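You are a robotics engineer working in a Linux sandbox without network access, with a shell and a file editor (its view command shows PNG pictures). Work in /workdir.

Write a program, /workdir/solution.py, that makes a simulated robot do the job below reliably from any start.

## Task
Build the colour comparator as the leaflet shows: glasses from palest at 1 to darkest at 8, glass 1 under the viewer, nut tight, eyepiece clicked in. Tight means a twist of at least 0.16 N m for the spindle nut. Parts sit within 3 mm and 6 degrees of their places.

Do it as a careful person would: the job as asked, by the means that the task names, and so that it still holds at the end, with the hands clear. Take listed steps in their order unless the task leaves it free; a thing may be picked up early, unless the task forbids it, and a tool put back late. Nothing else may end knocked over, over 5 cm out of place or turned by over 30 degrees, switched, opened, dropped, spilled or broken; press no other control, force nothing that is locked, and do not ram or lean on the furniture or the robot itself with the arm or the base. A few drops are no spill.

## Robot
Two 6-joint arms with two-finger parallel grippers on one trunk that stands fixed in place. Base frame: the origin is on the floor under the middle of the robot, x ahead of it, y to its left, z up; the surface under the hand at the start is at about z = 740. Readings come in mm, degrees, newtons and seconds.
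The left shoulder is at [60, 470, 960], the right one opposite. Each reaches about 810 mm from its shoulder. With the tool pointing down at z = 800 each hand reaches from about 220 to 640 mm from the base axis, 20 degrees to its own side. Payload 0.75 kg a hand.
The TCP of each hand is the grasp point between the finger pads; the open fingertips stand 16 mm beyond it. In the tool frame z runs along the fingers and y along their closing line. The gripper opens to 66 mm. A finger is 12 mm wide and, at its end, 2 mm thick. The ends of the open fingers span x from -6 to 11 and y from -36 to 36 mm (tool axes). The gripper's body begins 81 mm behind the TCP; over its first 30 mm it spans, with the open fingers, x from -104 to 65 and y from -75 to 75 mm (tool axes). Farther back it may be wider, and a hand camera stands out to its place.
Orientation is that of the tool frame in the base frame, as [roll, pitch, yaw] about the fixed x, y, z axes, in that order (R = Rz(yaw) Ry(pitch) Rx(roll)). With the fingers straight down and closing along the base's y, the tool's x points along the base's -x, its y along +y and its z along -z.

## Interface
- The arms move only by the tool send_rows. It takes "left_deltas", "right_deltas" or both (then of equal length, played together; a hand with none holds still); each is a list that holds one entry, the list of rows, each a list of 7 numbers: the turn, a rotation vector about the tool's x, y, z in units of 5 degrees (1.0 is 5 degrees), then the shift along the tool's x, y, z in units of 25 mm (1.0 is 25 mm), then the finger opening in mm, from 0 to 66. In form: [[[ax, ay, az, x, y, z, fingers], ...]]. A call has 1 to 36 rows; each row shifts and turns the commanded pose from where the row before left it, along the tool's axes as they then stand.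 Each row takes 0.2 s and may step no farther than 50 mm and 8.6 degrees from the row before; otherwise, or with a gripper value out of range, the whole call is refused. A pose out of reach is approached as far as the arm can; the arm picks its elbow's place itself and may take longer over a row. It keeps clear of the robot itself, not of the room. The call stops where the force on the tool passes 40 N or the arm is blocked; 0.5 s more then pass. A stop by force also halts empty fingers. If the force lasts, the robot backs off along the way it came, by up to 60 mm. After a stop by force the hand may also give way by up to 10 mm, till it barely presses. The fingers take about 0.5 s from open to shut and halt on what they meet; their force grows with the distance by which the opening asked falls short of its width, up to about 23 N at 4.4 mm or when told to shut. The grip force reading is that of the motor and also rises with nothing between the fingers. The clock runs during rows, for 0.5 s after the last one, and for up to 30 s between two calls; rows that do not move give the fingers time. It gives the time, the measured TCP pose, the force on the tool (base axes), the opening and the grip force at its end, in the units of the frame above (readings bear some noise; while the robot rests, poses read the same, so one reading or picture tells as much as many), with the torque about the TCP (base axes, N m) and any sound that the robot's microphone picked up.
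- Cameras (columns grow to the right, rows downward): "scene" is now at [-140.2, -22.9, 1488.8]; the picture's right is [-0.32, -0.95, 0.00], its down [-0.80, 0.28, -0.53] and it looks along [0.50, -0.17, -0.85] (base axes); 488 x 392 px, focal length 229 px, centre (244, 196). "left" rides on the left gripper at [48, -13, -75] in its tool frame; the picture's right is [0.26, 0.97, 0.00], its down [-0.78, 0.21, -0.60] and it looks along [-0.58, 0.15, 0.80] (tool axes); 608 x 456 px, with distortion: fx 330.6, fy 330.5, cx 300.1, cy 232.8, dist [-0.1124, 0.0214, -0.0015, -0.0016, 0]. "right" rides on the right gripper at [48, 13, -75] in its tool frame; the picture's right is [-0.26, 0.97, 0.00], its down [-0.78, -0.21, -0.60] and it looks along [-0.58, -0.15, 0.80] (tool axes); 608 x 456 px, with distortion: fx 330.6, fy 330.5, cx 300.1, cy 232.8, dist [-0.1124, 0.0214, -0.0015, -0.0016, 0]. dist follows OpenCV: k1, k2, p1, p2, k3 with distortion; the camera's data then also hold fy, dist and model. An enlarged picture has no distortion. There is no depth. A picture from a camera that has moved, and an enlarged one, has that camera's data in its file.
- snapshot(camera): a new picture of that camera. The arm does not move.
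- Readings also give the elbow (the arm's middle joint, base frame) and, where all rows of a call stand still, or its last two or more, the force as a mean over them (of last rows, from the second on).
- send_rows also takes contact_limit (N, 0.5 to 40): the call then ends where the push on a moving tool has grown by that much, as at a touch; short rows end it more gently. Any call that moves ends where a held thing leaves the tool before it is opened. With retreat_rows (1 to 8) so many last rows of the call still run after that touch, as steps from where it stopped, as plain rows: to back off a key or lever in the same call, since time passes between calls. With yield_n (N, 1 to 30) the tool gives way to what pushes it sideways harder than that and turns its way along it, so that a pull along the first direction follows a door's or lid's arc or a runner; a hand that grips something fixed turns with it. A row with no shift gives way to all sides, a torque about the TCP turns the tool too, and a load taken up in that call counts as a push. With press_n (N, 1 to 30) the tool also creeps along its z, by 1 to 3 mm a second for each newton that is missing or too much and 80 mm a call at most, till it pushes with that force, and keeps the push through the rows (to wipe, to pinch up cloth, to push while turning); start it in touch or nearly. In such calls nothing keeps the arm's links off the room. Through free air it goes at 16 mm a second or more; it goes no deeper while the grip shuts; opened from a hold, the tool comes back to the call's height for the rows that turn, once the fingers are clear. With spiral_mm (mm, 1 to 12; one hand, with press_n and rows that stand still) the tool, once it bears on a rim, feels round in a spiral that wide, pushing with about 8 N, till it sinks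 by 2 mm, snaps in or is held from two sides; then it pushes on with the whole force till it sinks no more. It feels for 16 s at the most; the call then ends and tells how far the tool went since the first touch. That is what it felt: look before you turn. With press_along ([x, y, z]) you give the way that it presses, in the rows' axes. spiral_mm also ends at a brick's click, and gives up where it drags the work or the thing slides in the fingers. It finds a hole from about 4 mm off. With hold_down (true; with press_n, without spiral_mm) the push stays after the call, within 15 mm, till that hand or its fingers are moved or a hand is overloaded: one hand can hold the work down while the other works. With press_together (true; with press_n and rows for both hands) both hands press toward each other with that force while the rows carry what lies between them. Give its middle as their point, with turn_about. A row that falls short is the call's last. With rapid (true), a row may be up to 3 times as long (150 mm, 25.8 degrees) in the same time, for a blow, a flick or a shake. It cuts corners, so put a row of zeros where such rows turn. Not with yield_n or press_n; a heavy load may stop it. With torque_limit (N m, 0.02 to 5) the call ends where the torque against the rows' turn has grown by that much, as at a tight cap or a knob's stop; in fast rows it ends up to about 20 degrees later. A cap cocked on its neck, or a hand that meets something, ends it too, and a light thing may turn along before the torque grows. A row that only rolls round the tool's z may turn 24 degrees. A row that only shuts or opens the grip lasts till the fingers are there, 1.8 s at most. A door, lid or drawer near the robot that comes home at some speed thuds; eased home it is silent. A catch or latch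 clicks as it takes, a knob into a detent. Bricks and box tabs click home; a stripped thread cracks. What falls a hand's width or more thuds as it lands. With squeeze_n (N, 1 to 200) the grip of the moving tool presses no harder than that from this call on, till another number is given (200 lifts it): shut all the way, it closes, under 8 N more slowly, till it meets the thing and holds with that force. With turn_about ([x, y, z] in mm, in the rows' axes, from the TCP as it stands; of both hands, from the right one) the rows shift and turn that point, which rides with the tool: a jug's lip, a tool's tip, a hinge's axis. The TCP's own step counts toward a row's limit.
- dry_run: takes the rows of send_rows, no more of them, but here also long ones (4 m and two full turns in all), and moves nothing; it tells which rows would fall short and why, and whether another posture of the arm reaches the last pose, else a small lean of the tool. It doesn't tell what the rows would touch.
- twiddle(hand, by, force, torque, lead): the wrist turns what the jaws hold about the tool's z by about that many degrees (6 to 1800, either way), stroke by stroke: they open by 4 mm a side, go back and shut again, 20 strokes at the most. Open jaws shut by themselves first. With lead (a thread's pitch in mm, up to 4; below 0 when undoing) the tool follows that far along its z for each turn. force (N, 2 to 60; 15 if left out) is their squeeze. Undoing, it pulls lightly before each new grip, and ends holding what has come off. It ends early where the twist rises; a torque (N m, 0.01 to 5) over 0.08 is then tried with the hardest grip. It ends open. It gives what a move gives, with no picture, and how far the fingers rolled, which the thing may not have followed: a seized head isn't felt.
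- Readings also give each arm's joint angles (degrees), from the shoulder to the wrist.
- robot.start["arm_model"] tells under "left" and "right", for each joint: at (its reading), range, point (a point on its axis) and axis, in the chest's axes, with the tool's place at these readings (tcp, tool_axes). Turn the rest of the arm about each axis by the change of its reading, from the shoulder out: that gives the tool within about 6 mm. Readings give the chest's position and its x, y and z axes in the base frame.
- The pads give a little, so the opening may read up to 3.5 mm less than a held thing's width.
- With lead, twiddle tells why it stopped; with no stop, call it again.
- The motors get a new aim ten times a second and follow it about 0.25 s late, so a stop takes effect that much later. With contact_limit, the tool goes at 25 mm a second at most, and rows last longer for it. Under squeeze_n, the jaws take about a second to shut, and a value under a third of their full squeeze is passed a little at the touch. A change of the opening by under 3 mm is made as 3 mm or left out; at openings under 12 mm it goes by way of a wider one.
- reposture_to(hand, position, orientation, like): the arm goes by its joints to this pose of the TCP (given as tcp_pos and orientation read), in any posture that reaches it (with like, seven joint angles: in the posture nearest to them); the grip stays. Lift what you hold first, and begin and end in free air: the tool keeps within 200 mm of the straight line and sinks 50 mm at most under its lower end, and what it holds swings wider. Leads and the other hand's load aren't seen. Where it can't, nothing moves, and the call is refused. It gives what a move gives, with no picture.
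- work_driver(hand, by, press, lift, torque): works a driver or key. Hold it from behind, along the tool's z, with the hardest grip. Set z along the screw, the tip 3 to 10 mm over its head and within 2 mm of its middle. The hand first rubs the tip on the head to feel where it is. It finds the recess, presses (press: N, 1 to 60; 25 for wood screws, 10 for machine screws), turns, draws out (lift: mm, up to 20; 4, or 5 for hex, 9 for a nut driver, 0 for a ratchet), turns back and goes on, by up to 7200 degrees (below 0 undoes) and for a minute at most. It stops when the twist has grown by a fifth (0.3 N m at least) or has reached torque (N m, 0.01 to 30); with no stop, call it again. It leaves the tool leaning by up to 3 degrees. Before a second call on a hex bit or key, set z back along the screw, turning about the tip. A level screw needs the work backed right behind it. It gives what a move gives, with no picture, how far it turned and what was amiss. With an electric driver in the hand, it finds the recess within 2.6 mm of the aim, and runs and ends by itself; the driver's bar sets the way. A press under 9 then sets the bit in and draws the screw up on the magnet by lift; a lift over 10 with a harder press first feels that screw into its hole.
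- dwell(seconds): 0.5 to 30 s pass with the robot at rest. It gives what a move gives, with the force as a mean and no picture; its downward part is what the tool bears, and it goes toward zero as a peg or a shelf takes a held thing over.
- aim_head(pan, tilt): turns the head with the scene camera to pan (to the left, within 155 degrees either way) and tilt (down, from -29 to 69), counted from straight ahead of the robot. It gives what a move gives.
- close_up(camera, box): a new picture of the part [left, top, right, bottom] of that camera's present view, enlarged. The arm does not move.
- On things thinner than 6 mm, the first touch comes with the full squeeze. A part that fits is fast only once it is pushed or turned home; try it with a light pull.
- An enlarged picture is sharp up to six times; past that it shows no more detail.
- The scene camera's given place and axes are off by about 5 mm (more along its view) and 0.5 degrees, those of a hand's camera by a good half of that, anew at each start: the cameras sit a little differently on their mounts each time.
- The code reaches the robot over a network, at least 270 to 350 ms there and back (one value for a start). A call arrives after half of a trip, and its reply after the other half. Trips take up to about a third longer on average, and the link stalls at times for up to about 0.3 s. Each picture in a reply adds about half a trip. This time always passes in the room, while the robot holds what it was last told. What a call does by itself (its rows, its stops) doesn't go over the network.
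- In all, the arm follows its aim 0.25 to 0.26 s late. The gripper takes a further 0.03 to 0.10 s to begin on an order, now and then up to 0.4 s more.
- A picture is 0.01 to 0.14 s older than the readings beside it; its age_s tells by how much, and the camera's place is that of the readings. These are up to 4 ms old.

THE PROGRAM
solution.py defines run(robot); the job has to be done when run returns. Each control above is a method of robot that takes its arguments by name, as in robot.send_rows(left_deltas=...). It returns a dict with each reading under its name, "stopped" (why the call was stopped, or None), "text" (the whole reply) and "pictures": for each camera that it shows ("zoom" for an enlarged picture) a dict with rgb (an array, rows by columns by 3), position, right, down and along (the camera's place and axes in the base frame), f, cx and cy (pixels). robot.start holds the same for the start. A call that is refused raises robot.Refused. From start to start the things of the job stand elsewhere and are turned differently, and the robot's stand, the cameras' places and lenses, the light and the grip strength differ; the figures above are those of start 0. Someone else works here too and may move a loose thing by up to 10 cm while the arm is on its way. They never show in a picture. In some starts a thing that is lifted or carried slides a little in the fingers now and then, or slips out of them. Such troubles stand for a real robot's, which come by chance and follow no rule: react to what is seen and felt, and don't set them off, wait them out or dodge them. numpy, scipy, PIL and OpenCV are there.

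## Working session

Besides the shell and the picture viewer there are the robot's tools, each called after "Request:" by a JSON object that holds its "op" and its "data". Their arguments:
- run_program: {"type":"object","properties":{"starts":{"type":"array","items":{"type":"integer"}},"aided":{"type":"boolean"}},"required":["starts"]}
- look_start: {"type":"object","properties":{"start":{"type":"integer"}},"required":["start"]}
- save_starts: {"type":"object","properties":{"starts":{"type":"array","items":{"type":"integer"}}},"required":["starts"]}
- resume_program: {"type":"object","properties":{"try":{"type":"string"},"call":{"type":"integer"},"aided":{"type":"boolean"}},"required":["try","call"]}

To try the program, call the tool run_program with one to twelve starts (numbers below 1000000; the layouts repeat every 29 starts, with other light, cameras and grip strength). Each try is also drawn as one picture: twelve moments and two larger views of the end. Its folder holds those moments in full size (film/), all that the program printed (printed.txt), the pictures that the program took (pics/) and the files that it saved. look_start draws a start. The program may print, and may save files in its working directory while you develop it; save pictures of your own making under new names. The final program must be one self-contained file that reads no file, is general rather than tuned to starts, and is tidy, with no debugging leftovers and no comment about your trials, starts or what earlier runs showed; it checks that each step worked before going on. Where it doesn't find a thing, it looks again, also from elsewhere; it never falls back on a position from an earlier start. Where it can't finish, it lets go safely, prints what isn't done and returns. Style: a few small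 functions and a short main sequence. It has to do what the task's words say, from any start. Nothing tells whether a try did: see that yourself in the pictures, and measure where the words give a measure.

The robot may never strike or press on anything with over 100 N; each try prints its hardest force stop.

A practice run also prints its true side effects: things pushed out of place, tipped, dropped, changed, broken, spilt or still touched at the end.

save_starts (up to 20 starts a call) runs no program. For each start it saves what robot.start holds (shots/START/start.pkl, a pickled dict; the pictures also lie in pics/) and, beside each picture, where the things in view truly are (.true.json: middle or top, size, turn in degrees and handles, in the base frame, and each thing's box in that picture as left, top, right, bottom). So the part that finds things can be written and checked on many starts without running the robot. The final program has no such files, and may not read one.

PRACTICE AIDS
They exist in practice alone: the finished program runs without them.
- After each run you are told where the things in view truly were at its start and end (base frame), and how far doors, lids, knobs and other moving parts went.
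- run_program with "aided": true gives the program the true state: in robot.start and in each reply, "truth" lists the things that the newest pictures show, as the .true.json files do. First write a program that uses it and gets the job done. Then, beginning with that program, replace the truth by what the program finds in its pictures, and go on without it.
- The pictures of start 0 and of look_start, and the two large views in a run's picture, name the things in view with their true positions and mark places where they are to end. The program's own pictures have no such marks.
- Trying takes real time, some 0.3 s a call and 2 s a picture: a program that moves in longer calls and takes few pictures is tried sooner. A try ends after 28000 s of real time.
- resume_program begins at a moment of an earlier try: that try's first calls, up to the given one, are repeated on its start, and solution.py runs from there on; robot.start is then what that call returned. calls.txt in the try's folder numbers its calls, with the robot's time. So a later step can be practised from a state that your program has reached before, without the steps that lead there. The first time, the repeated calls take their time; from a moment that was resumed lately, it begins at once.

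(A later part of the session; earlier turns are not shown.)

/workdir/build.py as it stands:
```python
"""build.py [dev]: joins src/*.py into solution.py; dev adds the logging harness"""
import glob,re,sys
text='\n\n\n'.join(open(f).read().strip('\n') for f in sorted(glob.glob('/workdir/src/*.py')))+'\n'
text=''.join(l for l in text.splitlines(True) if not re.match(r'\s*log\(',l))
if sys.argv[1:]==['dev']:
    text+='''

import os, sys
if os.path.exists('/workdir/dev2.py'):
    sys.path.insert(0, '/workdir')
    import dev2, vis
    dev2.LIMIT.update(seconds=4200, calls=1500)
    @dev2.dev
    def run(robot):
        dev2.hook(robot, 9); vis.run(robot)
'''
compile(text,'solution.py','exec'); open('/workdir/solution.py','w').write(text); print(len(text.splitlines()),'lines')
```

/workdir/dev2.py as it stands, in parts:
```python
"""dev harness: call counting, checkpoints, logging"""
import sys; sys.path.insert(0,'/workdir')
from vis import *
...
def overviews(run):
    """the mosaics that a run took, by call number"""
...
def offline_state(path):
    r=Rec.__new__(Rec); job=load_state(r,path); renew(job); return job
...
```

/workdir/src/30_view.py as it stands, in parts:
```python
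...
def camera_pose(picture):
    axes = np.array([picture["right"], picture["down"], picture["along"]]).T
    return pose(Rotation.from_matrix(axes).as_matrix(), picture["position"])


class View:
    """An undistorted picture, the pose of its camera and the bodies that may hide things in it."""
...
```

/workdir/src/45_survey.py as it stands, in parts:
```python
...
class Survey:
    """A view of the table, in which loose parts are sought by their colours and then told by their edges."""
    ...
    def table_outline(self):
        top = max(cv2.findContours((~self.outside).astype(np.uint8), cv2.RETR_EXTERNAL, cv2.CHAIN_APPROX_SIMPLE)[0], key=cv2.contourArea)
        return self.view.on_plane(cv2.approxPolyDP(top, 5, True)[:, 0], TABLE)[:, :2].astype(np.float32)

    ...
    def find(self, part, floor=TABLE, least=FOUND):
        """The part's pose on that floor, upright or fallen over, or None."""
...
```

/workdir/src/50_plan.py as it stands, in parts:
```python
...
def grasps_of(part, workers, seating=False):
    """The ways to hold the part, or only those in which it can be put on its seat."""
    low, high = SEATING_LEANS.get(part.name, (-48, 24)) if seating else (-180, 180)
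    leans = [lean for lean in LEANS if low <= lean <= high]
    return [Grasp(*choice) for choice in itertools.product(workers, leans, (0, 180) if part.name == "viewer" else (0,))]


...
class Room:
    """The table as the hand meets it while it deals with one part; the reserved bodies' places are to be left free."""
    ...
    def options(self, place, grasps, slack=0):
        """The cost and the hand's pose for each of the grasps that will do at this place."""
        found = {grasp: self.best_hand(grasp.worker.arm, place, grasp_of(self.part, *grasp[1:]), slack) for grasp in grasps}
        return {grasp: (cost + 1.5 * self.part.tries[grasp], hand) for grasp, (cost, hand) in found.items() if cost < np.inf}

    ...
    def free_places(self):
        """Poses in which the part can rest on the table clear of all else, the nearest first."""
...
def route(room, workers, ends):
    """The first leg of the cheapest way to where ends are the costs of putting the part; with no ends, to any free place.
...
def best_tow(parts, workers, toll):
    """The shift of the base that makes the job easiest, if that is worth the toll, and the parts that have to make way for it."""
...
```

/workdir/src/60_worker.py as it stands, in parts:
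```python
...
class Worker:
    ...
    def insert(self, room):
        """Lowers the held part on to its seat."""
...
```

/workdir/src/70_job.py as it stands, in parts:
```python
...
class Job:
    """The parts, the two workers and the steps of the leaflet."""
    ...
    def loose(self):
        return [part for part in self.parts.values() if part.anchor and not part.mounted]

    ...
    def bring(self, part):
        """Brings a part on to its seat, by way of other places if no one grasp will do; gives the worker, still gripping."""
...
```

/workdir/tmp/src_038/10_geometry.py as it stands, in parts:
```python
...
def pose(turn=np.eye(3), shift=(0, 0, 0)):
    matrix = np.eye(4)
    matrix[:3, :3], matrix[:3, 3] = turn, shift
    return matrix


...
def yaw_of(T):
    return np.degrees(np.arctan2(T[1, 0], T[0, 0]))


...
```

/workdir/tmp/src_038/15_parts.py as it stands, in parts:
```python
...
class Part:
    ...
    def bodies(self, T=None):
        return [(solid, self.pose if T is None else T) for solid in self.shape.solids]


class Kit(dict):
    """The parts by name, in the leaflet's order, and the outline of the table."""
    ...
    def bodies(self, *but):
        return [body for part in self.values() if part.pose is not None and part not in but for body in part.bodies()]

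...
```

```bash
cd /workdir && cat > tmp/a.py <<'EOF'
import sys; sys.path.insert(0,'/workdir')
from dev2 import *
import vis
vis.log=lambda *a: None
for run in ['038_start22','038_start20','038_start25','038_start18']:
    ov=overviews(run)
    print(run,list(ov))
    for n,f in list(ov.items())[:3]:
        pic=f()
        v=View(pic,camera_pose(pic)); K=Kit()
        T=Survey(v,[]).find(K['base'])
        if T is None: print('  ',n,None); continue
        K['base'].pose=T
        S=Survey(View(pic,camera_pose(pic)),K.bodies())
        print('  ',n,T[:3,3].round(),round(yaw_of(T)),S.table_outline().round().tolist())
EOF
timeout 500 python - < tmp/a.py
```

```text
038_start22 [4, 14, 24, 34, 44, 54, 64, 74]
   4 [568.  35. 740.] 166 [[313.0, 677.0], [304.0, 672.0], [300.0, 454.0], [302.0, -546.0], [901.0, -552.0], [985.0, -542.0], [985.0, -182.0], [718.0, -141.0], [718.0, 276.0], [985.0, 338.0], [986.0, 670.0], [889.0, 670.0], [885.0, 679.0], [744.0, 669.0]]
   14 [567.  35. 740.] 166 [[310.0, 675.0], [301.0, 669.0], [305.0, 509.0], [298.0, 491.0], [297.0, -514.0], [304.0, -546.0], [980.0, -545.0], [974.0, -180.0], [725.0, -146.0], [704.0, 9.0], [719.0, 56.0], [718.0, 273.0], [988.0, 342.0], [984.0, 669.0]]
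   24 [569.  35. 740.] 167 [[309.0, -547.0], [731.0, -544.0], [949.0, -554.0], [981.0, -541.0], [981.0, -178.0], [718.0, -140.0], [719.0, -56.0], [706.0, -42.0], [730.0, 279.0], [916.0, 318.0], [988.0, 343.0], [994.0, 647.0], [980.0, 674.0], [307.0, 675.0], [300.0, 482.0], [297.0, 38.0], [304.0, -5.0], [297.0, -85.0], [303.0, -164.0], [296.0, -536.0]]
038_start20 [4, 14, 53, 85, 110, 134, 158]
   4 [545.  54. 740.] 85 [[258.0, 675.0], [251.0, 670.0], [255.0, -544.0], [263.0, -548.0], [776.0, -541.0], [912.0, -552.0], [937.0, -538.0], [937.0, -267.0], [889.0, -249.0], [690.0, -218.0], [670.0, 0.0], [657.0, 33.0], [657.0, 198.0], [922.0, 255.0], [945.0, 275.0], [945.0, 672.0], [919.0, 683.0], [782.0, 673.0]]
   14 [545.  54. 740.] 85 [[259.0, 675.0], [251.0, 669.0], [254.0, 502.0], [248.0, 486.0], [256.0, -546.0], [912.0, -545.0], [942.0, -538.0], [935.0, -264.0], [911.0, -251.0], [691.0, -217.0], [651.0, 151.0], [654.0, 199.0], [915.0, 252.0], [924.0, 266.0], [945.0, 270.0], [934.0, 675.0], [860.0, 683.0], [840.0, 674.0], [809.0, 682.0], [790.0, 674.0]]
   53 [545.  54. 740.] 85 [[259.0, 675.0], [251.0, 669.0], [254.0, 502.0], [248.0, 486.0], [256.0, -546.0], [912.0, -545.0], [942.0, -538.0], [935.0, -264.0], [911.0, -251.0], [691.0, -217.0], [652.0, 147.0], [654.0, 199.0], [915.0, 252.0], [924.0, 266.0], [945.0, 270.0], [934.0, 675.0], [914.0, 683.0], [866.0, 674.0], [809.0, 682.0], [790.0, 674.0]]
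038_start25 [4, 42, 60, 78, 96, 143, 177, 187, 226, 253, 279, 330, 348, 368]
   4 [463. -52. 740.] -85 [[299.0, 573.0], [300.0, -579.0], [304.0, -648.0], [313.0, -653.0], [784.0, -644.0], [968.0, -654.0], [987.0, -637.0], [987.0, -213.0], [942.0, -196.0], [808.0, -179.0], [743.0, -160.0], [743.0, -26.0], [780.0, 255.0], [792.0, 264.0], [942.0, 284.0], [987.0, 303.0], [987.0, 571.0], [922.0, 585.0], [848.0, 573.0]]
   42 [486. -70. 740.] -86 [[299.0, 573.0], [300.0, -579.0], [304.0, -648.0], [313.0, -653.0], [784.0, -644.0], [968.0, -654.0], [987.0, -637.0], [987.0, -213.0], [942.0, -196.0], [743.0, -160.0], [743.0, -31.0], [780.0, 255.0], [792.0, 264.0], [951.0, 286.0], [987.0, 303.0], [987.0, 571.0], [922.0, 585.0], [848.0, 573.0]]
   60 [486. -70. 740.] -86 [[299.0, 573.0], [304.0, -648.0], [313.0, -653.0], [784.0, -644.0], [968.0, -654.0], [987.0, -643.0], [987.0, -213.0], [942.0, -196.0], [874.0, -191.0], [743.0, -160.0], [743.0, -26.0], [780.0, 255.0], [792.0, 264.0], [961.0, 287.0], [987.0, 303.0], [987.0, 565.0], [922.0, 585.0], [848.0, 573.0]]
038_start18 [4, 42, 68, 92, 380, 466, 476, 486, 525, 535, 575, 585]
   4 [503.  42. 740.] -85 [[314.0, 661.0], [306.0, 657.0], [302.0, 645.0], [289.0, -549.0], [942.0, -560.0], [958.0, -555.0], [967.0, -191.0], [686.0, -149.0], [686.0, 266.0], [953.0, 323.0], [976.0, 338.0], [985.0, 649.0]]
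   42 [503.  42. 740.] -85 [[314.0, 661.0], [306.0, 657.0], [302.0, 645.0], [289.0, -549.0], [942.0, -560.0], [958.0, -555.0], [967.0, -191.0], [686.0, -149.0], [686.0, 266.0], [795.0, 294.0], [897.0, 309.0], [985.0, 339.0], [985.0, 649.0]]
   68 [478.  49. 740.] -73 [[314.0, 661.0], [306.0, 657.0], [302.0, 645.0], [289.0, -549.0], [926.0, -560.0], [958.0, -555.0], [967.0, -191.0], [686.0, -149.0], [686.0, 266.0], [960.0, 325.0], [968.0, 389.0], [985.0, 395.0], [985.0, 649.0]]
```

```bash
cd /workdir && ls runs/038_start18/*.pkl | grep state && cat > tmp/a.py <<'EOF'
import sys; sys.path.insert(0,'/workdir')
from dev2 import *
import vis,time
vis.log=print
for st in ['get_bearings','place_base','mount_cover']:
    job=offline_state(f'runs/038_start18/state_{st}.pkl')
    print(st,job.base.pose[:3,3].round(),round(yaw_of(job.base.pose)))
    if st!='get_bearings':
        print({n:p.pose[:2,3].round().tolist() for n,p in job.parts.items() if p.pose is not None and not p.mounted})
    if st=='place_base':
        t=time.time(); print(best_tow(job.parts,job.workers,2),time.time()-t)
    if st=='mount_cover':
        part=job.parts['cover']; part.tries.clear()
        room=Room(job.parts,part)
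        ends = room.options(part.anchor.pose @ part.seat, grasps_of(part, job.workers, seating=True), 5)
        print({(g.worker.arm.side,g.lean):round(c,1) for g,(c,_) in ends.items()})
        t=time.time(); leg=route(room,job.workers,ends); print(leg,time.time()-t)
EOF
timeout 500 python - < tmp/a.py
```

```text
runs/038_start18/state_get_bearings.pkl
runs/038_start18/state_mount_black.pkl
runs/038_start18/state_mount_brown.pkl
runs/038_start18/state_mount_cover.pkl
runs/038_start18/state_mount_cream.pkl
runs/038_start18/state_mount_filter.pkl
runs/038_start18/state_mount_gold.pkl
runs/038_start18/state_mount_orange.pkl
runs/038_start18/state_mount_red.pkl
runs/038_start18/state_mount_wheel.pkl
runs/038_start18/state_mount_white.pkl
runs/038_start18/state_mount_yellow.pkl
runs/038_start18/state_place_base.pkl
runs/038_start18/state_turn_wheel.pkl
get_bearings [513.  46. 739.] -85
place_base [483.  54. 740.] -71
{'base': [483.0, 54.0], 'filter': [626.0, 107.0], 'wheel': [570.0, 271.0], 'white': [355.0, 142.0], 'cream': [391.0, 252.0], 'yellow': [466.0, 197.0], 'gold': [472.0, 286.0], 'orange': [659.0, 254.0], 'red': [423.0, 384.0], 'brown': [398.0, 328.0], 'black': [345.0, 38.0], 'cover': [577.0, -202.0], 'nut': [379.0, -123.0], 'cell': [449.0, -122.0], 'shield': [354.0, -365.0], 'viewer': [402.0, -255.0], 'eyepiece': [492.0, -387.0]}
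  tow [0 0] cost 20.8, staying 20.8 []
(array([0, 0]), []) 1.1573195457458496
mount_cover [485.  57. 740.] -71
{'base': [485.0, 57.0], 'cover': [577.0, -202.0], 'nut': [379.0, -123.0], 'cell': [449.0, -122.0], 'shield': [354.0, -365.0], 'viewer': [402.0, -255.0], 'eyepiece': [492.0, -387.0]}
{('left', 0): np.float64(0.1), ('left', 12): np.float64(0.1), ('left', -12): np.float64(0.2), ('left', 24): np.float64(0.5)}
None 0.8847930431365967
```

```bash
cd /workdir && cat > tmp/a.py <<'EOF'
import sys; sys.path.insert(0,'/workdir')
from dev2 import *
import vis,time
vis.log=print
job=offline_state(f'runs/038_start18/state_mount_cover.pkl')
print(job.parts.table)
for p in job.parts.values(): p.tries.clear()
def carry(self,room,grasp,hand,stop):
    print('carry',room.part.name,grasp.worker.arm.side,grasp[1:],None if stop is None else stop[:3,3].round())
    if stop is None: raise SystemExit
    room.part.pose=stop
Job.carry=carry; Job.refresh=lambda s:None
part=job.parts['cover']
room=Room(job.parts,part)
print([T[:2,3].tolist() for T in room.free_places()])
print([(T[:2,3].tolist(),{g.worker.arm.side for g in room.options(T,grasps_of(part,job.workers))}) for T in Room(job.parts,part,job.parts.bodies(*job.loose())).free_places() if abs(T[1,3])<250])
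job.bring(part)
EOF
timeout 500 python - < tmp/a.py
```

```text
[[ 310.69  671.04]
 [ 303.07  666.37]
 [ 299.39  654.48]
 [ 300.26 -556.48]
 [ 970.53 -563.68]
 [ 987.49 -558.25]
 [ 990.37 -185.47]
 [ 700.67 -144.99]
 [ 694.97  276.73]
 [ 805.84  306.48]
 [ 909.83  323.  ]
 [ 999.4   354.78]
 [ 994.53  667.84]]
[[541.0, -210.0], [541.0, -175.0], [541.0, -245.0], [506.0, -210.0], [541.0, -140.0], [506.0, -245.0], [541.0, -280.0], [541.0, -455.0], [436.0, -455.0], [541.0, -490.0], [506.0, -490.0], [471.0, -490.0], [401.0, -455.0], [471.0, 245.0], [436.0, 245.0], [401.0, 245.0], [541.0, 280.0], [506.0, 280.0], [471.0, 280.0], [436.0, 280.0], [401.0, 280.0], [541.0, 315.0], [506.0, 315.0], [471.0, 315.0], [436.0, 315.0], [401.0, 315.0], [541.0, 350.0], [506.0, 350.0], [471.0, 350.0], [436.0, 350.0], [401.0, 350.0], [541.0, 385.0], [506.0, 385.0], [471.0, 385.0], [436.0, 385.0], [401.0, 385.0], [541.0, 420.0], [506.0, 420.0], [471.0, 420.0], [436.0, 420.0], [401.0, 420.0], [541.0, 455.0], [506.0, 455.0], [471.0, 455.0], [436.0, 455.0], [401.0, 455.0], [541.0, 490.0], [506.0, 490.0], [471.0, 490.0], [436.0, 490.0], [401.0, 490.0], [541.0, 525.0], [506.0, 525.0], [471.0, 525.0], [436.0, 525.0], [401.0, 525.0]]
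[([541.0, -210.0], {'right'}), ([541.0, -175.0], {'right'}), ([541.0, -245.0], {'right'}), ([506.0, -210.0], {'right'}), ([541.0, -140.0], {'right'}), ([506.0, -175.0], {'right'}), ([506.0, -245.0], {'right'}), ([506.0, -140.0], {'right'}), ([471.0, -210.0], {'right'}), ([471.0, -175.0], {'right'}), ([471.0, -245.0], {'right'}), ([471.0, -140.0], {'right'}), ([436.0, -210.0], {'right'}), ([436.0, -175.0], {'right'}), ([436.0, -245.0], set()), ([436.0, -140.0], {'right'}), ([401.0, -210.0], set()), ([401.0, -175.0], {'right'}), ([401.0, -245.0], set()), ([401.0, -140.0], {'right', 'left'}), ([471.0, 245.0], {'left'}), ([436.0, 245.0], {'left'}), ([401.0, 245.0], {'left'})]
  route cover right (-12, 0) cost 0.4 + 15.1 (array([ 401., -140.,  739.]), 0)
  route nut right (0, 0) cost 0.0 + 5.2 (array([ 429., -350.,  740.]), 0)
carry nut right (0, 0) [ 429. -350.  740.]
  route cover right (-12, 0) cost 0.4 + 15.1 (array([ 401., -140.,  739.]), 0)
  route cell right (0, 0) cost 0.0 + 5.5 (array([ 417., -420.,  740.]), 0)
carry cell right (0, 0) [ 417. -420.  740.]
  route cover right (-12, 0) cost 0.4 + 15.1 (array([ 401., -140.,  739.]), 0)
  route viewer right (0, 180) cost 0.1 + 5.3 (array([ 546., -455.,  740.]), 0)
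carry viewer right (0, 180) [ 546. -455.  740.]
  route cover right (-12, 0) cost 0.4 + 15.1 (array([ 401., -140.,  739.]), 0)
carry cover right (-12, 0) [ 401. -140.  739.]
  route cover left (36, 0) cost 2.2 + 7.5 (array([471., 245., 739.]), 0)
carry cover left (36, 0) [471. 245. 739.]
  route cover left (0, 0) cost 0.0 + 0.1 None
carry cover left (0, 0) None
```

```bash
cd /workdir && python build.py dev && rm -rf tmp/src_039 && cp -r src tmp/src_039 && tail -12 solution.py
```

```text
1674 lines
        job.attempt(worker.withdraw)
    print("Not done: " + ", ".join(step[0] for step in steps) if steps else "The colour comparator is built.")


import os, sys
if os.path.exists('/workdir/dev2.py'):
    sys.path.insert(0, '/workdir')
    import dev2, vis
    dev2.LIMIT.update(seconds=4200, calls=1500)
    @dev2.dev
    def run(robot):
        dev2.hook(robot, 9); vis.run(robot)
```

Request:
{"op": "run_program", "data": {"starts": [18,22,25,28,34,37,39,41,43,29,30,32]}}

```text
start 18: the program ran to its end; ended at 1667 s after 965 calls; force stops 0; side effects: none; picture: runs/039_start18/film.png
truly, at the start (base frame, mm): comparator base middle [516.0, 50.0, 792.0], turned -84.0 degrees; colour wheel middle [575.0, 274.0, 750.0], turned -90.0 degrees; white glass standard middle [359.0, 145.0, 747.0], turned -140.0 degrees; cream glass standard middle [395.0, 255.0, 747.0], turned -118.0 degrees; yellow glass standard middle [470.0, 201.0, 747.0], turned -141.0 degrees; gold glass standard middle [476.0, 290.0, 747.0], turned -57.0 degrees; orange glass standard middle [662.0, 258.0, 747.0], turned 7.0 degrees; red glass standard middle [426.0, 387.0, 747.0], turned -4.0 degrees; brown glass standard middle [401.0, 332.0, 747.0], turned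 166.0 degrees; black glass standard middle [349.0, 41.0, 747.0], turned -52.0 degrees; wheel cover middle [581.0, -199.0, 748.0], turned 22.0 degrees; sample cell middle [454.0, -119.0, 777.0], turned -58.0 degrees; light shield middle [359.0, -362.0, 775.0], turned 140.0 degrees; prism viewer middle [407.0, -252.0, 753.0], turned -67.0 degrees; spindle nut middle [384.0, -120.0, 748.0], turned -3.0 degrees; eyepiece middle [497.0, -363.0, 754.0], turned -87.0 degrees
truly, at the end (base frame, mm): comparator base middle [425.0, -71.0, 792.0], turned -63.0 degrees; colour wheel middle [406.0, -37.0, 795.0], turned -64.0 degrees; cream glass standard middle [393.0, -76.0, 796.0], turned -106.0 degrees; yellow glass standard middle [368.0, -55.0, 796.0], turned -175.0 degrees; gold glass standard middle [366.0, -23.0, 796.0], turned -57.0 degrees; orange glass standard middle [387.0, 1.0, 796.0], turned 16.0 degrees; red glass standard middle [420.0, 3.0, 796.0], turned 76.0 degrees; brown glass standard middle [444.0, -18.0, 796.0], turned 75.0 degrees; black glass standard middle [446.0, -50.0, 796.0], turned -102.0 degrees; wheel cover middle [406.0, -36.0, 812.0], turned 28.0 degrees; light shield middle [447.0, -118.0, 810.0], turned 168.0 degrees; prism viewer middle [443.0, -110.0, 848.0], turned -61.0 degrees; spindle nut middle [406.0, -36.0, 828.0], turned 39.0 degrees; eyepiece middle [440.0, -105.0, 871.0], turned -44.0 degrees; blue-capped vial middle [385.0, -845.0, 756.0], turned -86.0 degrees; red-capped vial middle [460.0, -845.0, 756.0], turned -86.0 degrees
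The colour comparator is built.

start 22: the program ran to its end; ended at 1984 s after 1122 calls; force stops 0; side effects: none; picture: runs/039_start22/film.png
truly, at the start (base frame, mm): comparator base middle [573.0, 32.0, 792.0], turned 166.0 degrees; daylight filter middle [572.0, 159.0, 746.0], turned -52.0 degrees; colour wheel middle [467.0, 277.0, 750.0], turned 113.0 degrees; white glass standard middle [334.0, 29.0, 747.0], turned 162.0 degrees; cream glass standard middle [398.0, 431.0, 747.0], turned 82.0 degrees; yellow glass standard middle [419.0, 506.0, 747.0], turned -35.0 degrees; gold glass standard middle [426.0, -99.0, 747.0], turned 131.0 degrees; orange glass standard middle [412.0, 93.0, 747.0], turned -66.0 degrees; red glass standard middle [679.0, 336.0, 747.0], turned -87.0 degrees; brown glass standard middle [350.0, 201.0, 747.0], turned 128.0 degrees; black glass standard middle [573.0, 319.0, 747.0], turned 4.0 degrees; wheel cover middle [537.0, -138.0, 748.0], turned -80.0 degrees; sample cell middle [684.0, -176.0, 777.0], turned -32.0 degrees; light shield middle [593.0, -264.0, 775.0], turned 9.0 degrees; prism viewer middle [405.0, -328.0, 753.0], turned -83.0 degrees; spindle nut middle [390.0, 36.0, 748.0], turned 148.0 degrees
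truly, at the end (base frame, mm): comparator base middle [433.0, -87.0, 792.0], turned 120.0 degrees; daylight filter middle [433.0, -85.0, 776.0], turned -121.0 degrees; colour wheel middle [453.0, -120.0, 795.0], turned 120.0 degrees; white glass standard middle [433.0, -85.0, 796.0], turned 154.0 degrees; cream glass standard middle [464.0, -80.0, 796.0], turned -110.0 degrees; yellow glass standard middle [490.0, -100.0, 796.0], turned 49.0 degrees; gold glass standard middle [494.0, -131.0, 796.0], turned 66.0 degrees; orange glass standard middle [475.0, -157.0, 796.0], turned -51.0 degrees; red glass standard middle [443.0, -161.0, 796.0], turned 67.0 degrees; brown glass standard middle [417.0, -142.0, 796.0], turned -4.0 degrees; black glass standard middle [413.0, -111.0, 796.0], turned -111.0 degrees; wheel cover middle [454.0, -121.0, 812.0], turned 1.0 degrees; light shield middle [407.0, -41.0, 810.0], turned -108.0 degrees; prism viewer middle [412.0, -49.0, 848.0], turned 121.0 degrees; spindle nut middle [453.0, -121.0, 828.0], turned 87.0 degrees; eyepiece middle [416.0, -55.0, 871.0], turned -49.0 degrees
Trouble: the nut is not where it was.
Trouble: the cell does not go in.
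Trouble: the shield does not go in.
The colour comparator is built.

start 25: the program ran to its end; ended at 1324 s after 755 calls; force stops 0; side effects: none; picture: runs/039_start25/film.png
truly, at the start (base frame, mm): comparator base middle [468.0, -54.0, 792.0], turned -86.0 degrees; daylight filter middle [453.0, -270.0, 746.0], turned -132.0 degrees; colour wheel middle [610.0, 183.0, 750.0], turned -7.0 degrees; white glass standard middle [419.0, 270.0, 747.0], turned 67.0 degrees; yellow glass standard middle [350.0, 292.0, 747.0], turned -33.0 degrees; gold glass standard middle [434.0, 211.0, 747.0], turned -10.0 degrees; orange glass standard middle [512.0, 268.0, 747.0], turned 0.0 degrees; red glass standard middle [555.0, 279.0, 747.0], turned -59.0 degrees; brown glass standard middle [383.0, 90.0, 747.0], turned -158.0 degrees; black glass standard middle [598.0, -105.0, 747.0], turned 89.0 degrees; wheel cover middle [561.0, -270.0, 748.0], turned -87.0 degrees; sample cell middle [663.0, -169.0, 777.0], turned -117.0 degrees; light shield middle [491.0, -439.0, 775.0], turned 95.0 degrees; prism viewer middle [379.0, -402.0, 753.0], turned 90.0 degrees; spindle nut middle [348.0, -180.0, 748.0], turned -66.0 degrees; eyepiece middle [645.0, -425.0, 754.0], turned -83.0 degrees
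truly, at the end (base frame, mm): comparator base middle [415.0, -81.0, 792.0], turned -76.0 degrees; colour wheel middle [406.0, -43.0, 795.0], turned -76.0 degrees; white glass standard middle [416.0, -83.0, 796.0], turned -23.0 degrees; cream glass standard middle [385.0, -78.0, 796.0], turned -29.0 degrees; yellow glass standard middle [365.0, -53.0, 796.0], turned -144.0 degrees; gold glass standard middle [370.0, -20.0, 796.0], turned -10.0 degrees; orange glass standard middle [395.0, -1.0, 796.0], turned -39.0 degrees; red glass standard middle [427.0, -6.0, 796.0], turned -87.0 degrees; brown glass standard middle [446.0, -31.0, 796.0], turned -170.0 degrees; black glass standard middle [442.0, -63.0, 796.0], turned 101.0 degrees; wheel cover middle [405.0, -42.0, 812.0], turned -95.0 degrees; sample cell middle [428.0, -131.0, 800.0], turned 158.0 degrees; light shield middle [427.0, -131.0, 810.0], turned 140.0 degrees; prism viewer middle [425.0, -122.0, 848.0], turned -74.0 degrees; spindle nut middle [405.0, -42.0, 828.0], turned 8.0 degrees; eyepiece middle [423.0, -116.0, 871.0], turned -75.0 degrees
Trouble: the cover is not where it was.
The colour comparator is built.

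start 28: the program ran to its end; ended at 1326 s after 751 calls; force stops 1, the hardest at 40 N; side effects: none; picture: runs/039_start28/film.png
truly, at the start (base frame, mm): comparator base middle [478.0, -29.0, 792.0], turned 4.0 degrees; daylight filter middle [299.0, -89.0, 746.0], turned -89.0 degrees; colour wheel middle [461.0, 149.0, 750.0], turned 126.0 degrees; white glass standard middle [310.0, 33.0, 747.0], turned 166.0 degrees; cream glass standard middle [582.0, 158.0, 747.0], turned 15.0 degrees; yellow glass standard middle [291.0, 163.0, 747.0], turned 145.0 degrees; gold glass standard middle [276.0, -154.0, 747.0], turned 108.0 degrees; orange glass standard middle [236.0, -55.0, 747.0], turned -13.0 degrees; red glass standard middle [281.0, 288.0, 747.0], turned 52.0 degrees; brown glass standard middle [349.0, 260.0, 747.0], turned 63.0 degrees; black glass standard middle [340.0, 99.0, 747.0], turned -151.0 degrees; wheel cover middle [507.0, -295.0, 748.0], turned -173.0 degrees; sample cell middle [292.0, -421.0, 777.0], turned 95.0 degrees; light shield middle [363.0, -198.0, 775.0], turned -105.0 degrees; prism viewer middle [338.0, -342.0, 753.0], turned -2.0 degrees; spindle nut middle [390.0, -133.0, 748.0], turned 95.0 degrees
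truly, at the end (base frame, mm): comparator base middle [478.0, -29.0, 792.0], turned 4.0 degrees; colour wheel middle [440.0, -32.0, 795.0], turned 4.0 degrees; white glass standard middle [481.0, -29.0, 796.0], turned 149.0 degrees; cream glass standard middle [471.0, -59.0, 796.0], turned -6.0 degrees; yellow glass standard middle [442.0, -73.0, 796.0], turned -180.0 degrees; gold glass standard middle [412.0, -64.0, 796.0], turned 57.0 degrees; orange glass standard middle [397.0, -34.0, 796.0], turned -9.0 degrees; red glass standard middle [407.0, -4.0, 796.0], turned 161.0 degrees; brown glass standard middle [436.0, 10.0, 796.0], turned 89.0 degrees; black glass standard middle [466.0, 0.0, 796.0], turned -120.0 degrees; wheel cover middle [438.0, -32.0, 812.0], turned -139.0 degrees; light shield middle [531.0, -24.0, 810.0], turned -154.0 degrees; prism viewer middle [521.0, -25.0, 848.0], turned 4.0 degrees; spindle nut middle [438.0, -32.0, 828.0], turned 30.0 degrees; eyepiece middle [515.0, -26.0, 871.0], turned 13.0 degrees
Trouble: stopped in row 14 (right hand): the force on the tool passed its limit at 40 N (the readings are from after the stop); the commanded pose is now the measured one.
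The colour comparator is built.

start 34: the program ran to its end; ended at 1482 s after 841 calls; force stops 0; side effects: none; picture: runs/039_start34/film.png
truly, at the start (base frame, mm): comparator base middle [515.0, -128.0, 792.0], turned -96.0 degrees; daylight filter middle [366.0, -223.0, 746.0], turned 66.0 degrees; colour wheel middle [573.0, 197.0, 750.0], turned -158.0 degrees; white glass standard middle [391.0, 281.0, 747.0], turned 130.0 degrees; cream glass standard middle [500.0, 17.0, 747.0], turned -80.0 degrees; yellow glass standard middle [364.0, 115.0, 747.0], turned 1.0 degrees; gold glass standard middle [375.0, 30.0, 747.0], turned -83.0 degrees; orange glass standard middle [396.0, -28.0, 747.0], turned 33.0 degrees; red glass standard middle [605.0, 12.0, 747.0], turned -146.0 degrees; brown glass standard middle [470.0, 57.0, 747.0], turned -119.0 degrees; black glass standard middle [464.0, 108.0, 747.0], turned 12.0 degrees; wheel cover middle [523.0, -356.0, 748.0], turned 1.0 degrees; sample cell middle [381.0, -282.0, 777.0], turned 107.0 degrees; light shield middle [642.0, -204.0, 775.0], turned 29.0 degrees; prism viewer middle [375.0, -523.0, 753.0], turned -101.0 degrees; spindle nut middle [351.0, -111.0, 748.0], turned -73.0 degrees
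truly, at the end (base frame, mm): comparator base middle [466.0, -146.0, 792.0], turned -82.0 degrees; daylight filter middle [467.0, -148.0, 776.0], turned 35.0 degrees; colour wheel middle [461.0, -108.0, 795.0], turned -82.0 degrees; white glass standard middle [467.0, -149.0, 796.0], turned 118.0 degrees; cream glass standard middle [436.0, -141.0, 796.0], turned -127.0 degrees; yellow glass standard middle [420.0, -113.0, 796.0], turned -51.0 degrees; gold glass standard middle [428.0, -82.0, 796.0], turned -97.0 degrees; orange glass standard middle [455.0, -66.0, 796.0], turned -102.0 degrees; red glass standard middle [486.0, -74.0, 796.0], turned -157.0 degrees; brown glass standard middle [503.0, -102.0, 796.0], turned -40.0 degrees; black glass standard middle [495.0, -133.0, 796.0], turned -23.0 degrees; wheel cover middle [461.0, -107.0, 812.0], turned 29.0 degrees; sample cell middle [473.0, -198.0, 800.0], turned 120.0 degrees; light shield middle [474.0, -198.0, 810.0], turned -62.0 degrees; prism viewer middle [473.0, -188.0, 848.0], turned -84.0 degrees; spindle nut middle [461.0, -107.0, 828.0], turned -32.0 degrees
Trouble: the fingers do not get down round the wheel.
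The colour comparator is built.

start 37: the program ran to its end; ended at 1571 s after 878 calls; force stops 0; side effects: none; picture: runs/039_start37/film.png
truly, at the start (base frame, mm): comparator base middle [538.0, -190.0, 792.0], turned -177.0 degrees; daylight filter middle [424.0, -424.0, 746.0], turned 171.0 degrees; colour wheel middle [643.0, 95.0, 750.0], turned 9.0 degrees; white glass standard middle [568.0, -45.0, 747.0], turned 81.0 degrees; cream glass standard middle [515.0, -31.0, 747.0], turned -114.0 degrees; yellow glass standard middle [506.0, 14.0, 747.0], turned -126.0 degrees; orange glass standard middle [346.0, 254.0, 747.0], turned 91.0 degrees; red glass standard middle [386.0, 121.0, 747.0], turned -163.0 degrees; brown glass standard middle [437.0, 39.0, 747.0], turned -3.0 degrees; black glass standard middle [555.0, 230.0, 747.0], turned -74.0 degrees; wheel cover middle [576.0, -387.0, 748.0], turned -145.0 degrees; sample cell middle [348.0, -451.0, 777.0], turned 107.0 degrees; light shield middle [356.0, -80.0, 775.0], turned 97.0 degrees; prism viewer middle [343.0, -352.0, 753.0], turned 77.0 degrees; spindle nut middle [339.0, -137.0, 748.0], turned -160.0 degrees; eyepiece middle [424.0, -300.0, 754.0], turned -175.0 degrees
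truly, at the end (base frame, mm): comparator base middle [500.0, -198.0, 792.0], turned 176.0 degrees; daylight filter middle [499.0, -198.0, 776.0], turned -169.0 degrees; colour wheel middle [539.0, -200.0, 795.0], turned 175.0 degrees; white glass standard middle [498.0, -197.0, 796.0], turned 105.0 degrees; cream glass standard middle [513.0, -168.0, 796.0], turned -55.0 degrees; yellow glass standard middle [543.0, -159.0, 796.0], turned -120.0 degrees; gold glass standard middle [572.0, -174.0, 796.0], turned -162.0 degrees; orange glass standard middle [582.0, -204.0, 796.0], turned -102.0 degrees; red glass standard middle [567.0, -233.0, 796.0], turned -105.0 degrees; brown glass standard middle [537.0, -242.0, 796.0], turned 23.0 degrees; black glass standard middle [508.0, -227.0, 796.0], turned -25.0 degrees; wheel cover middle [540.0, -201.0, 812.0], turned 112.0 degrees; light shield middle [448.0, -195.0, 810.0], turned 84.0 degrees; prism viewer middle [457.0, -196.0, 848.0], turned 174.0 degrees; spindle nut middle [540.0, -201.0, 828.0], turned -144.0 degrees; eyepiece middle [463.0, -197.0, 871.0], turned -64.0 degrees
The colour comparator is built.

start 39: the program ran to its end; ended at 1554 s after 924 calls; force stops 0; side effects: none; picture: runs/039_start39/film.png
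truly, at the start (base frame, mm): comparator base middle [521.0, -84.0, 792.0], turned -102.0 degrees; daylight filter middle [414.0, 185.0, 746.0], turned 61.0 degrees; colour wheel middle [604.0, 289.0, 750.0], turned 82.0 degrees; white glass standard middle [410.0, 74.0, 747.0], turned 142.0 degrees; cream glass standard middle [383.0, -115.0, 747.0], turned -155.0 degrees; yellow glass standard middle [472.0, 97.0, 747.0], turned -1.0 degrees; gold glass standard middle [634.0, 68.0, 747.0], turned -9.0 degrees; orange glass standard middle [433.0, 406.0, 747.0], turned -27.0 degrees; red glass standard middle [509.0, 351.0, 747.0], turned -31.0 degrees; brown glass standard middle [412.0, 124.0, 747.0], turned 115.0 degrees; black glass standard middle [661.0, -75.0, 747.0], turned -177.0 degrees; wheel cover middle [564.0, -280.0, 748.0], turned 99.0 degrees; sample cell middle [395.0, -33.0, 777.0], turned 179.0 degrees; light shield middle [686.0, -165.0, 775.0], turned -46.0 degrees; prism viewer middle [447.0, -467.0, 753.0], turned -55.0 degrees; spindle nut middle [462.0, -263.0, 748.0], turned -132.0 degrees
truly, at the end (base frame, mm): comparator base middle [427.0, -97.0, 792.0], turned -81.0 degrees; daylight filter middle [427.0, -99.0, 776.0], turned -111.0 degrees; colour wheel middle [420.0, -58.0, 795.0], turned -81.0 degrees; white glass standard middle [427.0, -99.0, 796.0], turned 100.0 degrees; cream glass standard middle [396.0, -91.0, 796.0], turned -180.0 degrees; yellow glass standard middle [379.0, -64.0, 796.0], turned -23.0 degrees; gold glass standard middle [386.0, -33.0, 796.0], turned -109.0 degrees; orange glass standard middle [413.0, -16.0, 796.0], turned 70.0 degrees; red glass standard middle [445.0, -23.0, 796.0], turned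 -121.0 degrees; brown glass standard middle [462.0, -51.0, 796.0], turned 139.0 degrees; wheel cover middle [420.0, -58.0, 812.0], turned 132.0 degrees; sample cell middle [435.0, -149.0, 800.0], turned -162.0 degrees; light shield middle [436.0, -149.0, 810.0], turned -117.0 degrees; prism viewer middle [434.0, -140.0, 848.0], turned -81.0 degrees; spindle nut middle [420.0, -58.0, 828.0], turned -84.0 degrees; eyepiece middle [433.0, -133.0, 871.0], turned 95.0 degrees
Trouble: stopped in row 6 (right hand): the held thing left the tool; the commanded pose is now the measured one.
The colour comparator is built.

start 41: the program ran to its end; ended at 1435 s after 794 calls; force stops 0; side effects: none; picture: runs/039_start41/film.png
truly, at the start (base frame, mm): comparator base middle [473.0, -31.0, 792.0], turned 96.0 degrees; daylight filter middle [422.0, -253.0, 746.0], turned 95.0 degrees; colour wheel middle [487.0, 173.0, 750.0], turned -156.0 degrees; cream glass standard middle [629.0, 76.0, 747.0], turned -68.0 degrees; yellow glass standard middle [376.0, 267.0, 747.0], turned -78.0 degrees; gold glass standard middle [597.0, -160.0, 747.0], turned 31.0 degrees; orange glass standard middle [349.0, 30.0, 747.0], turned -108.0 degrees; red glass standard middle [350.0, -25.0, 747.0], turned -155.0 degrees; brown glass standard middle [513.0, -196.0, 747.0], turned 160.0 degrees; black glass standard middle [360.0, 210.0, 747.0], turned 133.0 degrees; wheel cover middle [609.0, -291.0, 748.0], turned 5.0 degrees; sample cell middle [471.0, -351.0, 777.0], turned -65.0 degrees; light shield middle [406.0, -189.0, 775.0], turned 80.0 degrees; prism viewer middle [382.0, -517.0, 753.0], turned 3.0 degrees; spindle nut middle [290.0, 32.0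, 748.0], turned -18.0 degrees; eyepiece middle [378.0, -355.0, 754.0], turned 75.0 degrees
truly, at the end (base frame, mm): comparator base middle [473.0, -31.0, 792.0], turned 96.0 degrees; daylight filter middle [473.0, -29.0, 776.0], turned 91.0 degrees; colour wheel middle [477.0, -70.0, 795.0], turned 96.0 degrees; white glass standard middle [473.0, -28.0, 796.0], turned 140.0 degrees; cream glass standard middle [504.0, -38.0, 796.0], turned -129.0 degrees; yellow glass standard middle [519.0, -67.0, 796.0], turned 17.0 degrees; gold glass standard middle [510.0, -97.0, 796.0], turned 10.0 degrees; orange glass standard middle [481.0, -112.0, 796.0], turned -59.0 degrees; red glass standard middle [450.0, -103.0, 796.0], turned 156.0 degrees; brown glass standard middle [435.0, -74.0, 796.0], turned -139.0 degrees; black glass standard middle [445.0, -44.0, 796.0], turned 73.0 degrees; wheel cover middle [476.0, -71.0, 812.0], turned 111.0 degrees; light shield middle [467.0, 20.0, 810.0], turned 77.0 degrees; prism viewer middle [468.0, 11.0, 848.0], turned 97.0 degrees; spindle nut middle [477.0, -71.0, 828.0], turned -32.0 degrees; eyepiece middle [469.0, 5.0, 871.0], turned -133.0 degrees
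Trouble: the orange is not where it was.
Trouble: the shield does not go in.
The colour comparator is built.

start 43: the program ran to its end; ended at 1357 s after 806 calls; force stops 0; side effects: none; picture: runs/039_start43/film.png
truly, at the start (base frame, mm): comparator base middle [502.0, -98.0, 792.0], turned 171.0 degrees; daylight filter middle [325.0, -295.0, 746.0], turned -60.0 degrees; colour wheel middle [526.0, 102.0, 750.0], turned -88.0 degrees; white glass standard middle [617.0, 159.0, 747.0], turned 15.0 degrees; cream glass standard middle [565.0, 206.0, 747.0], turned -15.0 degrees; yellow glass standard middle [464.0, 197.0, 747.0], turned -98.0 degrees; gold glass standard middle [370.0, 70.0, 747.0], turned 104.0 degrees; orange glass standard middle [452.0, 300.0, 747.0], turned -99.0 degrees; brown glass standard middle [398.0, 159.0, 747.0], turned -4.0 degrees; black glass standard middle [294.0, -81.0, 747.0], turned -69.0 degrees; wheel cover middle [468.0, -309.0, 748.0], turned -151.0 degrees; sample cell middle [329.0, -21.0, 777.0], turned -39.0 degrees; light shield middle [334.0, -437.0, 775.0], turned 51.0 degrees; prism viewer middle [437.0, -531.0, 753.0], turned 24.0 degrees; spindle nut middle [339.0, -212.0, 748.0], turned -26.0 degrees; eyepiece middle [590.0, -339.0, 754.0], turned 40.0 degrees
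truly, at the end (base frame, mm): comparator base middle [474.0, -119.0, 792.0], turned 161.0 degrees; daylight filter middle [472.0, -118.0, 776.0], turned -78.0 degrees; colour wheel middle [511.0, -131.0, 795.0], turned 162.0 degrees; white glass standard middle [472.0, -118.0, 796.0], turned -74.0 degrees; cream glass standard middle [493.0, -95.0, 796.0], turned -17.0 degrees; yellow glass standard middle [525.0, -92.0, 796.0], turned -133.0 degrees; gold glass standard middle [549.0, -113.0, 796.0], turned 73.0 degrees; orange glass standard middle [551.0, -145.0, 796.0], turned -161.0 degrees; red glass standard middle [531.0, -169.0, 796.0], turned -22.0 degrees; brown glass standard middle [499.0, -171.0, 796.0], turned -52.0 degrees; black glass standard middle [475.0, -150.0, 796.0], turned -25.0 degrees; wheel cover middle [511.0, -132.0, 812.0], turned -170.0 degrees; light shield middle [425.0, -103.0, 810.0], turned 81.0 degrees; prism viewer middle [434.0, -106.0, 848.0], turned 160.0 degrees; spindle nut middle [512.0, -132.0, 828.0], turned 44.0 degrees; eyepiece middle [440.0, -109.0, 871.0], turned -64.0 degrees
The colour comparator is built.

start 29: the program ran to its end; ended at 1213 s after 706 calls; force stops 0; side effects: none; picture: runs/039_start29/film.png
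truly, at the start (base frame, mm): comparator base middle [475.0, -150.0, 792.0], turned -91.0 degrees; daylight filter middle [561.0, -309.0, 746.0], turned -147.0 degrees; colour wheel middle [576.0, 189.0, 750.0], turned -11.0 degrees; white glass standard middle [420.0, 84.0, 747.0], turned -101.0 degrees; cream glass standard middle [395.0, 131.0, 747.0], turned 144.0 degrees; yellow glass standard middle [347.0, 207.0, 747.0], turned 98.0 degrees; gold glass standard middle [548.0, 89.0, 747.0], turned -7.0 degrees; orange glass standard middle [311.0, 265.0, 747.0], turned -155.0 degrees; red glass standard middle [423.0, 31.0, 747.0], turned 32.0 degrees; brown glass standard middle [340.0, -21.0, 747.0], turned -164.0 degrees; black glass standard middle [413.0, 264.0, 747.0], turned -106.0 degrees; wheel cover middle [515.0, -495.0, 748.0], turned 86.0 degrees; sample cell middle [319.0, -115.0, 777.0], turned 134.0 degrees; light shield middle [533.0, -390.0, 775.0], turned 163.0 degrees; prism viewer middle [358.0, -400.0, 753.0], turned 91.0 degrees; spindle nut middle [350.0, -236.0, 748.0], turned -151.0 degrees
truly, at the end (base frame, mm): comparator base middle [474.0, -151.0, 792.0], turned -90.0 degrees; daylight filter middle [473.0, -152.0, 776.0], turned -147.0 degrees; colour wheel middle [474.0, -112.0, 795.0], turned -90.0 degrees; white glass standard middle [474.0, -153.0, 796.0], turned -150.0 degrees; cream glass standard middle [444.0, -140.0, 796.0], turned 15.0 degrees; yellow glass standard middle [432.0, -111.0, 796.0], turned -123.0 degrees; gold glass standard middle [444.0, -81.0, 796.0], turned -23.0 degrees; orange glass standard middle [474.0, -69.0, 796.0], turned -14.0 degrees; red glass standard middle [504.0, -81.0, 796.0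], turned 16.0 degrees; brown glass standard middle [516.0, -111.0, 796.0], turned -174.0 degrees; black glass standard middle [503.0, -140.0, 796.0], turned -150.0 degrees; wheel cover middle [474.0, -110.0, 812.0], turned 127.0 degrees; sample cell middle [474.0, -203.0, 800.0], turned 125.0 degrees; light shield middle [473.0, -203.0, 810.0], turned -167.0 degrees; prism viewer middle [473.0, -194.0, 848.0], turned -90.0 degrees; spindle nut middle [474.0, -111.0, 828.0], turned -113.0 degrees
The colour comparator is built.

start 30: the program ran to its end; ended at 1349 s after 760 calls; force stops 0; side effects: none; picture: runs/039_start30/film.png
truly, at the start (base frame, mm): comparator base middle [444.0, 11.0, 792.0], turned 89.0 degrees; daylight filter middle [440.0, -152.0, 746.0], turned 25.0 degrees; colour wheel middle [527.0, 246.0, 750.0], turned -175.0 degrees; white glass standard middle [258.0, 185.0, 747.0], turned -167.0 degrees; cream glass standard middle [371.0, 165.0, 747.0], turned -149.0 degrees; red glass standard middle [284.0, 429.0, 747.0], turned 145.0 degrees; brown glass standard middle [409.0, 284.0, 747.0], turned -82.0 degrees; black glass standard middle [392.0, 355.0, 747.0], turned -176.0 degrees; wheel cover middle [507.0, -302.0, 748.0], turned 127.0 degrees; sample cell middle [286.0, 38.0, 777.0], turned 94.0 degrees; light shield middle [556.0, -156.0, 775.0], turned 128.0 degrees; prism viewer middle [318.0, -224.0, 753.0], turned 14.0 degrees; spindle nut middle [265.0, -116.0, 748.0], turned -99.0 degrees; eyepiece middle [369.0, -350.0, 754.0], turned -110.0 degrees; colour comparator leaflet middle [748.0, -58.0, 873.0], turned -85.0 degrees
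truly, at the end (base frame, mm): comparator base middle [405.0, -1.0, 792.0], turned 71.0 degrees; colour wheel middle [393.0, -38.0, 795.0], turned 71.0 degrees; yellow glass standard middle [432.0, -52.0, 796.0], turned -37.0 degrees; gold glass standard middle [411.0, -76.0, 796.0], turned -89.0 degrees; orange glass standard middle [379.0, -78.0, 796.0], turned -169.0 degrees; red glass standard middle [355.0, -57.0, 796.0], turned -51.0 degrees; brown glass standard middle [353.0, -25.0, 796.0], turned -172.0 degrees; black glass standard middle [374.0, -1.0, 796.0], turned 141.0 degrees; wheel cover middle [392.0, -39.0, 812.0], turned 158.0 degrees; light shield middle [421.0, 48.0, 810.0], turned 160.0 degrees; prism viewer middle [418.0, 40.0, 848.0], turned 69.0 degrees; spindle nut middle [392.0, -39.0, 828.0], turned -74.0 degrees; eyepiece middle [415.0, 34.0, 871.0], turned -128.0 degrees; red-capped vial middle [360.0, -895.0, 756.0], turned -86.0 degrees; blue-capped vial middle [285.0, -895.0, 756.0], turned -86.0 degrees
Trouble: the viewer does not go in.
The colour comparator is built.

start 32: the program ran to its end; ended at 1410 s after 828 calls; force stops 0; side effects: none; picture: runs/039_start32/film.png
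truly, at the start (base frame, mm): comparator base middle [508.0, -32.0, 792.0], turned -106.0 degrees; daylight filter middle [366.0, 119.0, 746.0], turned -74.0 degrees; colour wheel middle [526.0, 234.0, 750.0], turned 94.0 degrees; white glass standard middle [407.0, 186.0, 747.0], turned -178.0 degrees; cream glass standard middle [567.0, 114.0, 747.0], turned -77.0 degrees; yellow glass standard middle [325.0, 242.0, 747.0], turned 32.0 degrees; gold glass standard middle [256.0, 131.0, 747.0], turned 103.0 degrees; orange glass standard middle [297.0, 198.0, 747.0], turned -49.0 degrees; brown glass standard middle [476.0, 374.0, 747.0], turned -106.0 degrees; black glass standard middle [437.0, 305.0, 747.0], turned -171.0 degrees; wheel cover middle [566.0, -344.0, 748.0], turned -98.0 degrees; sample cell middle [491.0, -210.0, 777.0], turned -140.0 degrees; light shield middle [354.0, -205.0, 775.0], turned -100.0 degrees; prism viewer middle [315.0, -455.0, 753.0], turned -115.0 degrees; spindle nut middle [269.0, -29.0, 748.0], turned -73.0 degrees; eyepiece middle [424.0, -465.0, 754.0], turned 24.0 degrees
truly, at the end (base frame, mm): comparator base middle [392.0, -42.0, 792.0], turned -65.0 degrees; colour wheel middle [376.0, -7.0, 795.0], turned -65.0 degrees; cream glass standard middle [361.0, -45.0, 796.0], turned -110.0 degrees; yellow glass standard middle [337.0, -24.0, 796.0], turned 68.0 degrees; gold glass standard middle [336.0, 8.0, 796.0], turned 101.0 degrees; orange glass standard middle [358.0, 32.0, 796.0], turned -55.0 degrees; red glass standard middle [390.0, 33.0, 796.0], turned -19.0 degrees; brown glass standard middle [413.0, 11.0, 796.0], turned -15.0 degrees; black glass standard middle [415.0, -21.0, 796.0], turned -70.0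 degrees; wheel cover middle [375.0, -7.0, 812.0], turned -48.0 degrees; light shield middle [413.0, -90.0, 810.0], turned -96.0 degrees; prism viewer middle [410.0, -82.0, 848.0], turned -64.0 degrees; spindle nut middle [375.0, -6.0, 828.0], turned -33.0 degrees; eyepiece middle [407.0, -76.0, 871.0], turned 137.0 degrees
Trouble: the brown is not where it was.
The colour comparator is built.
```

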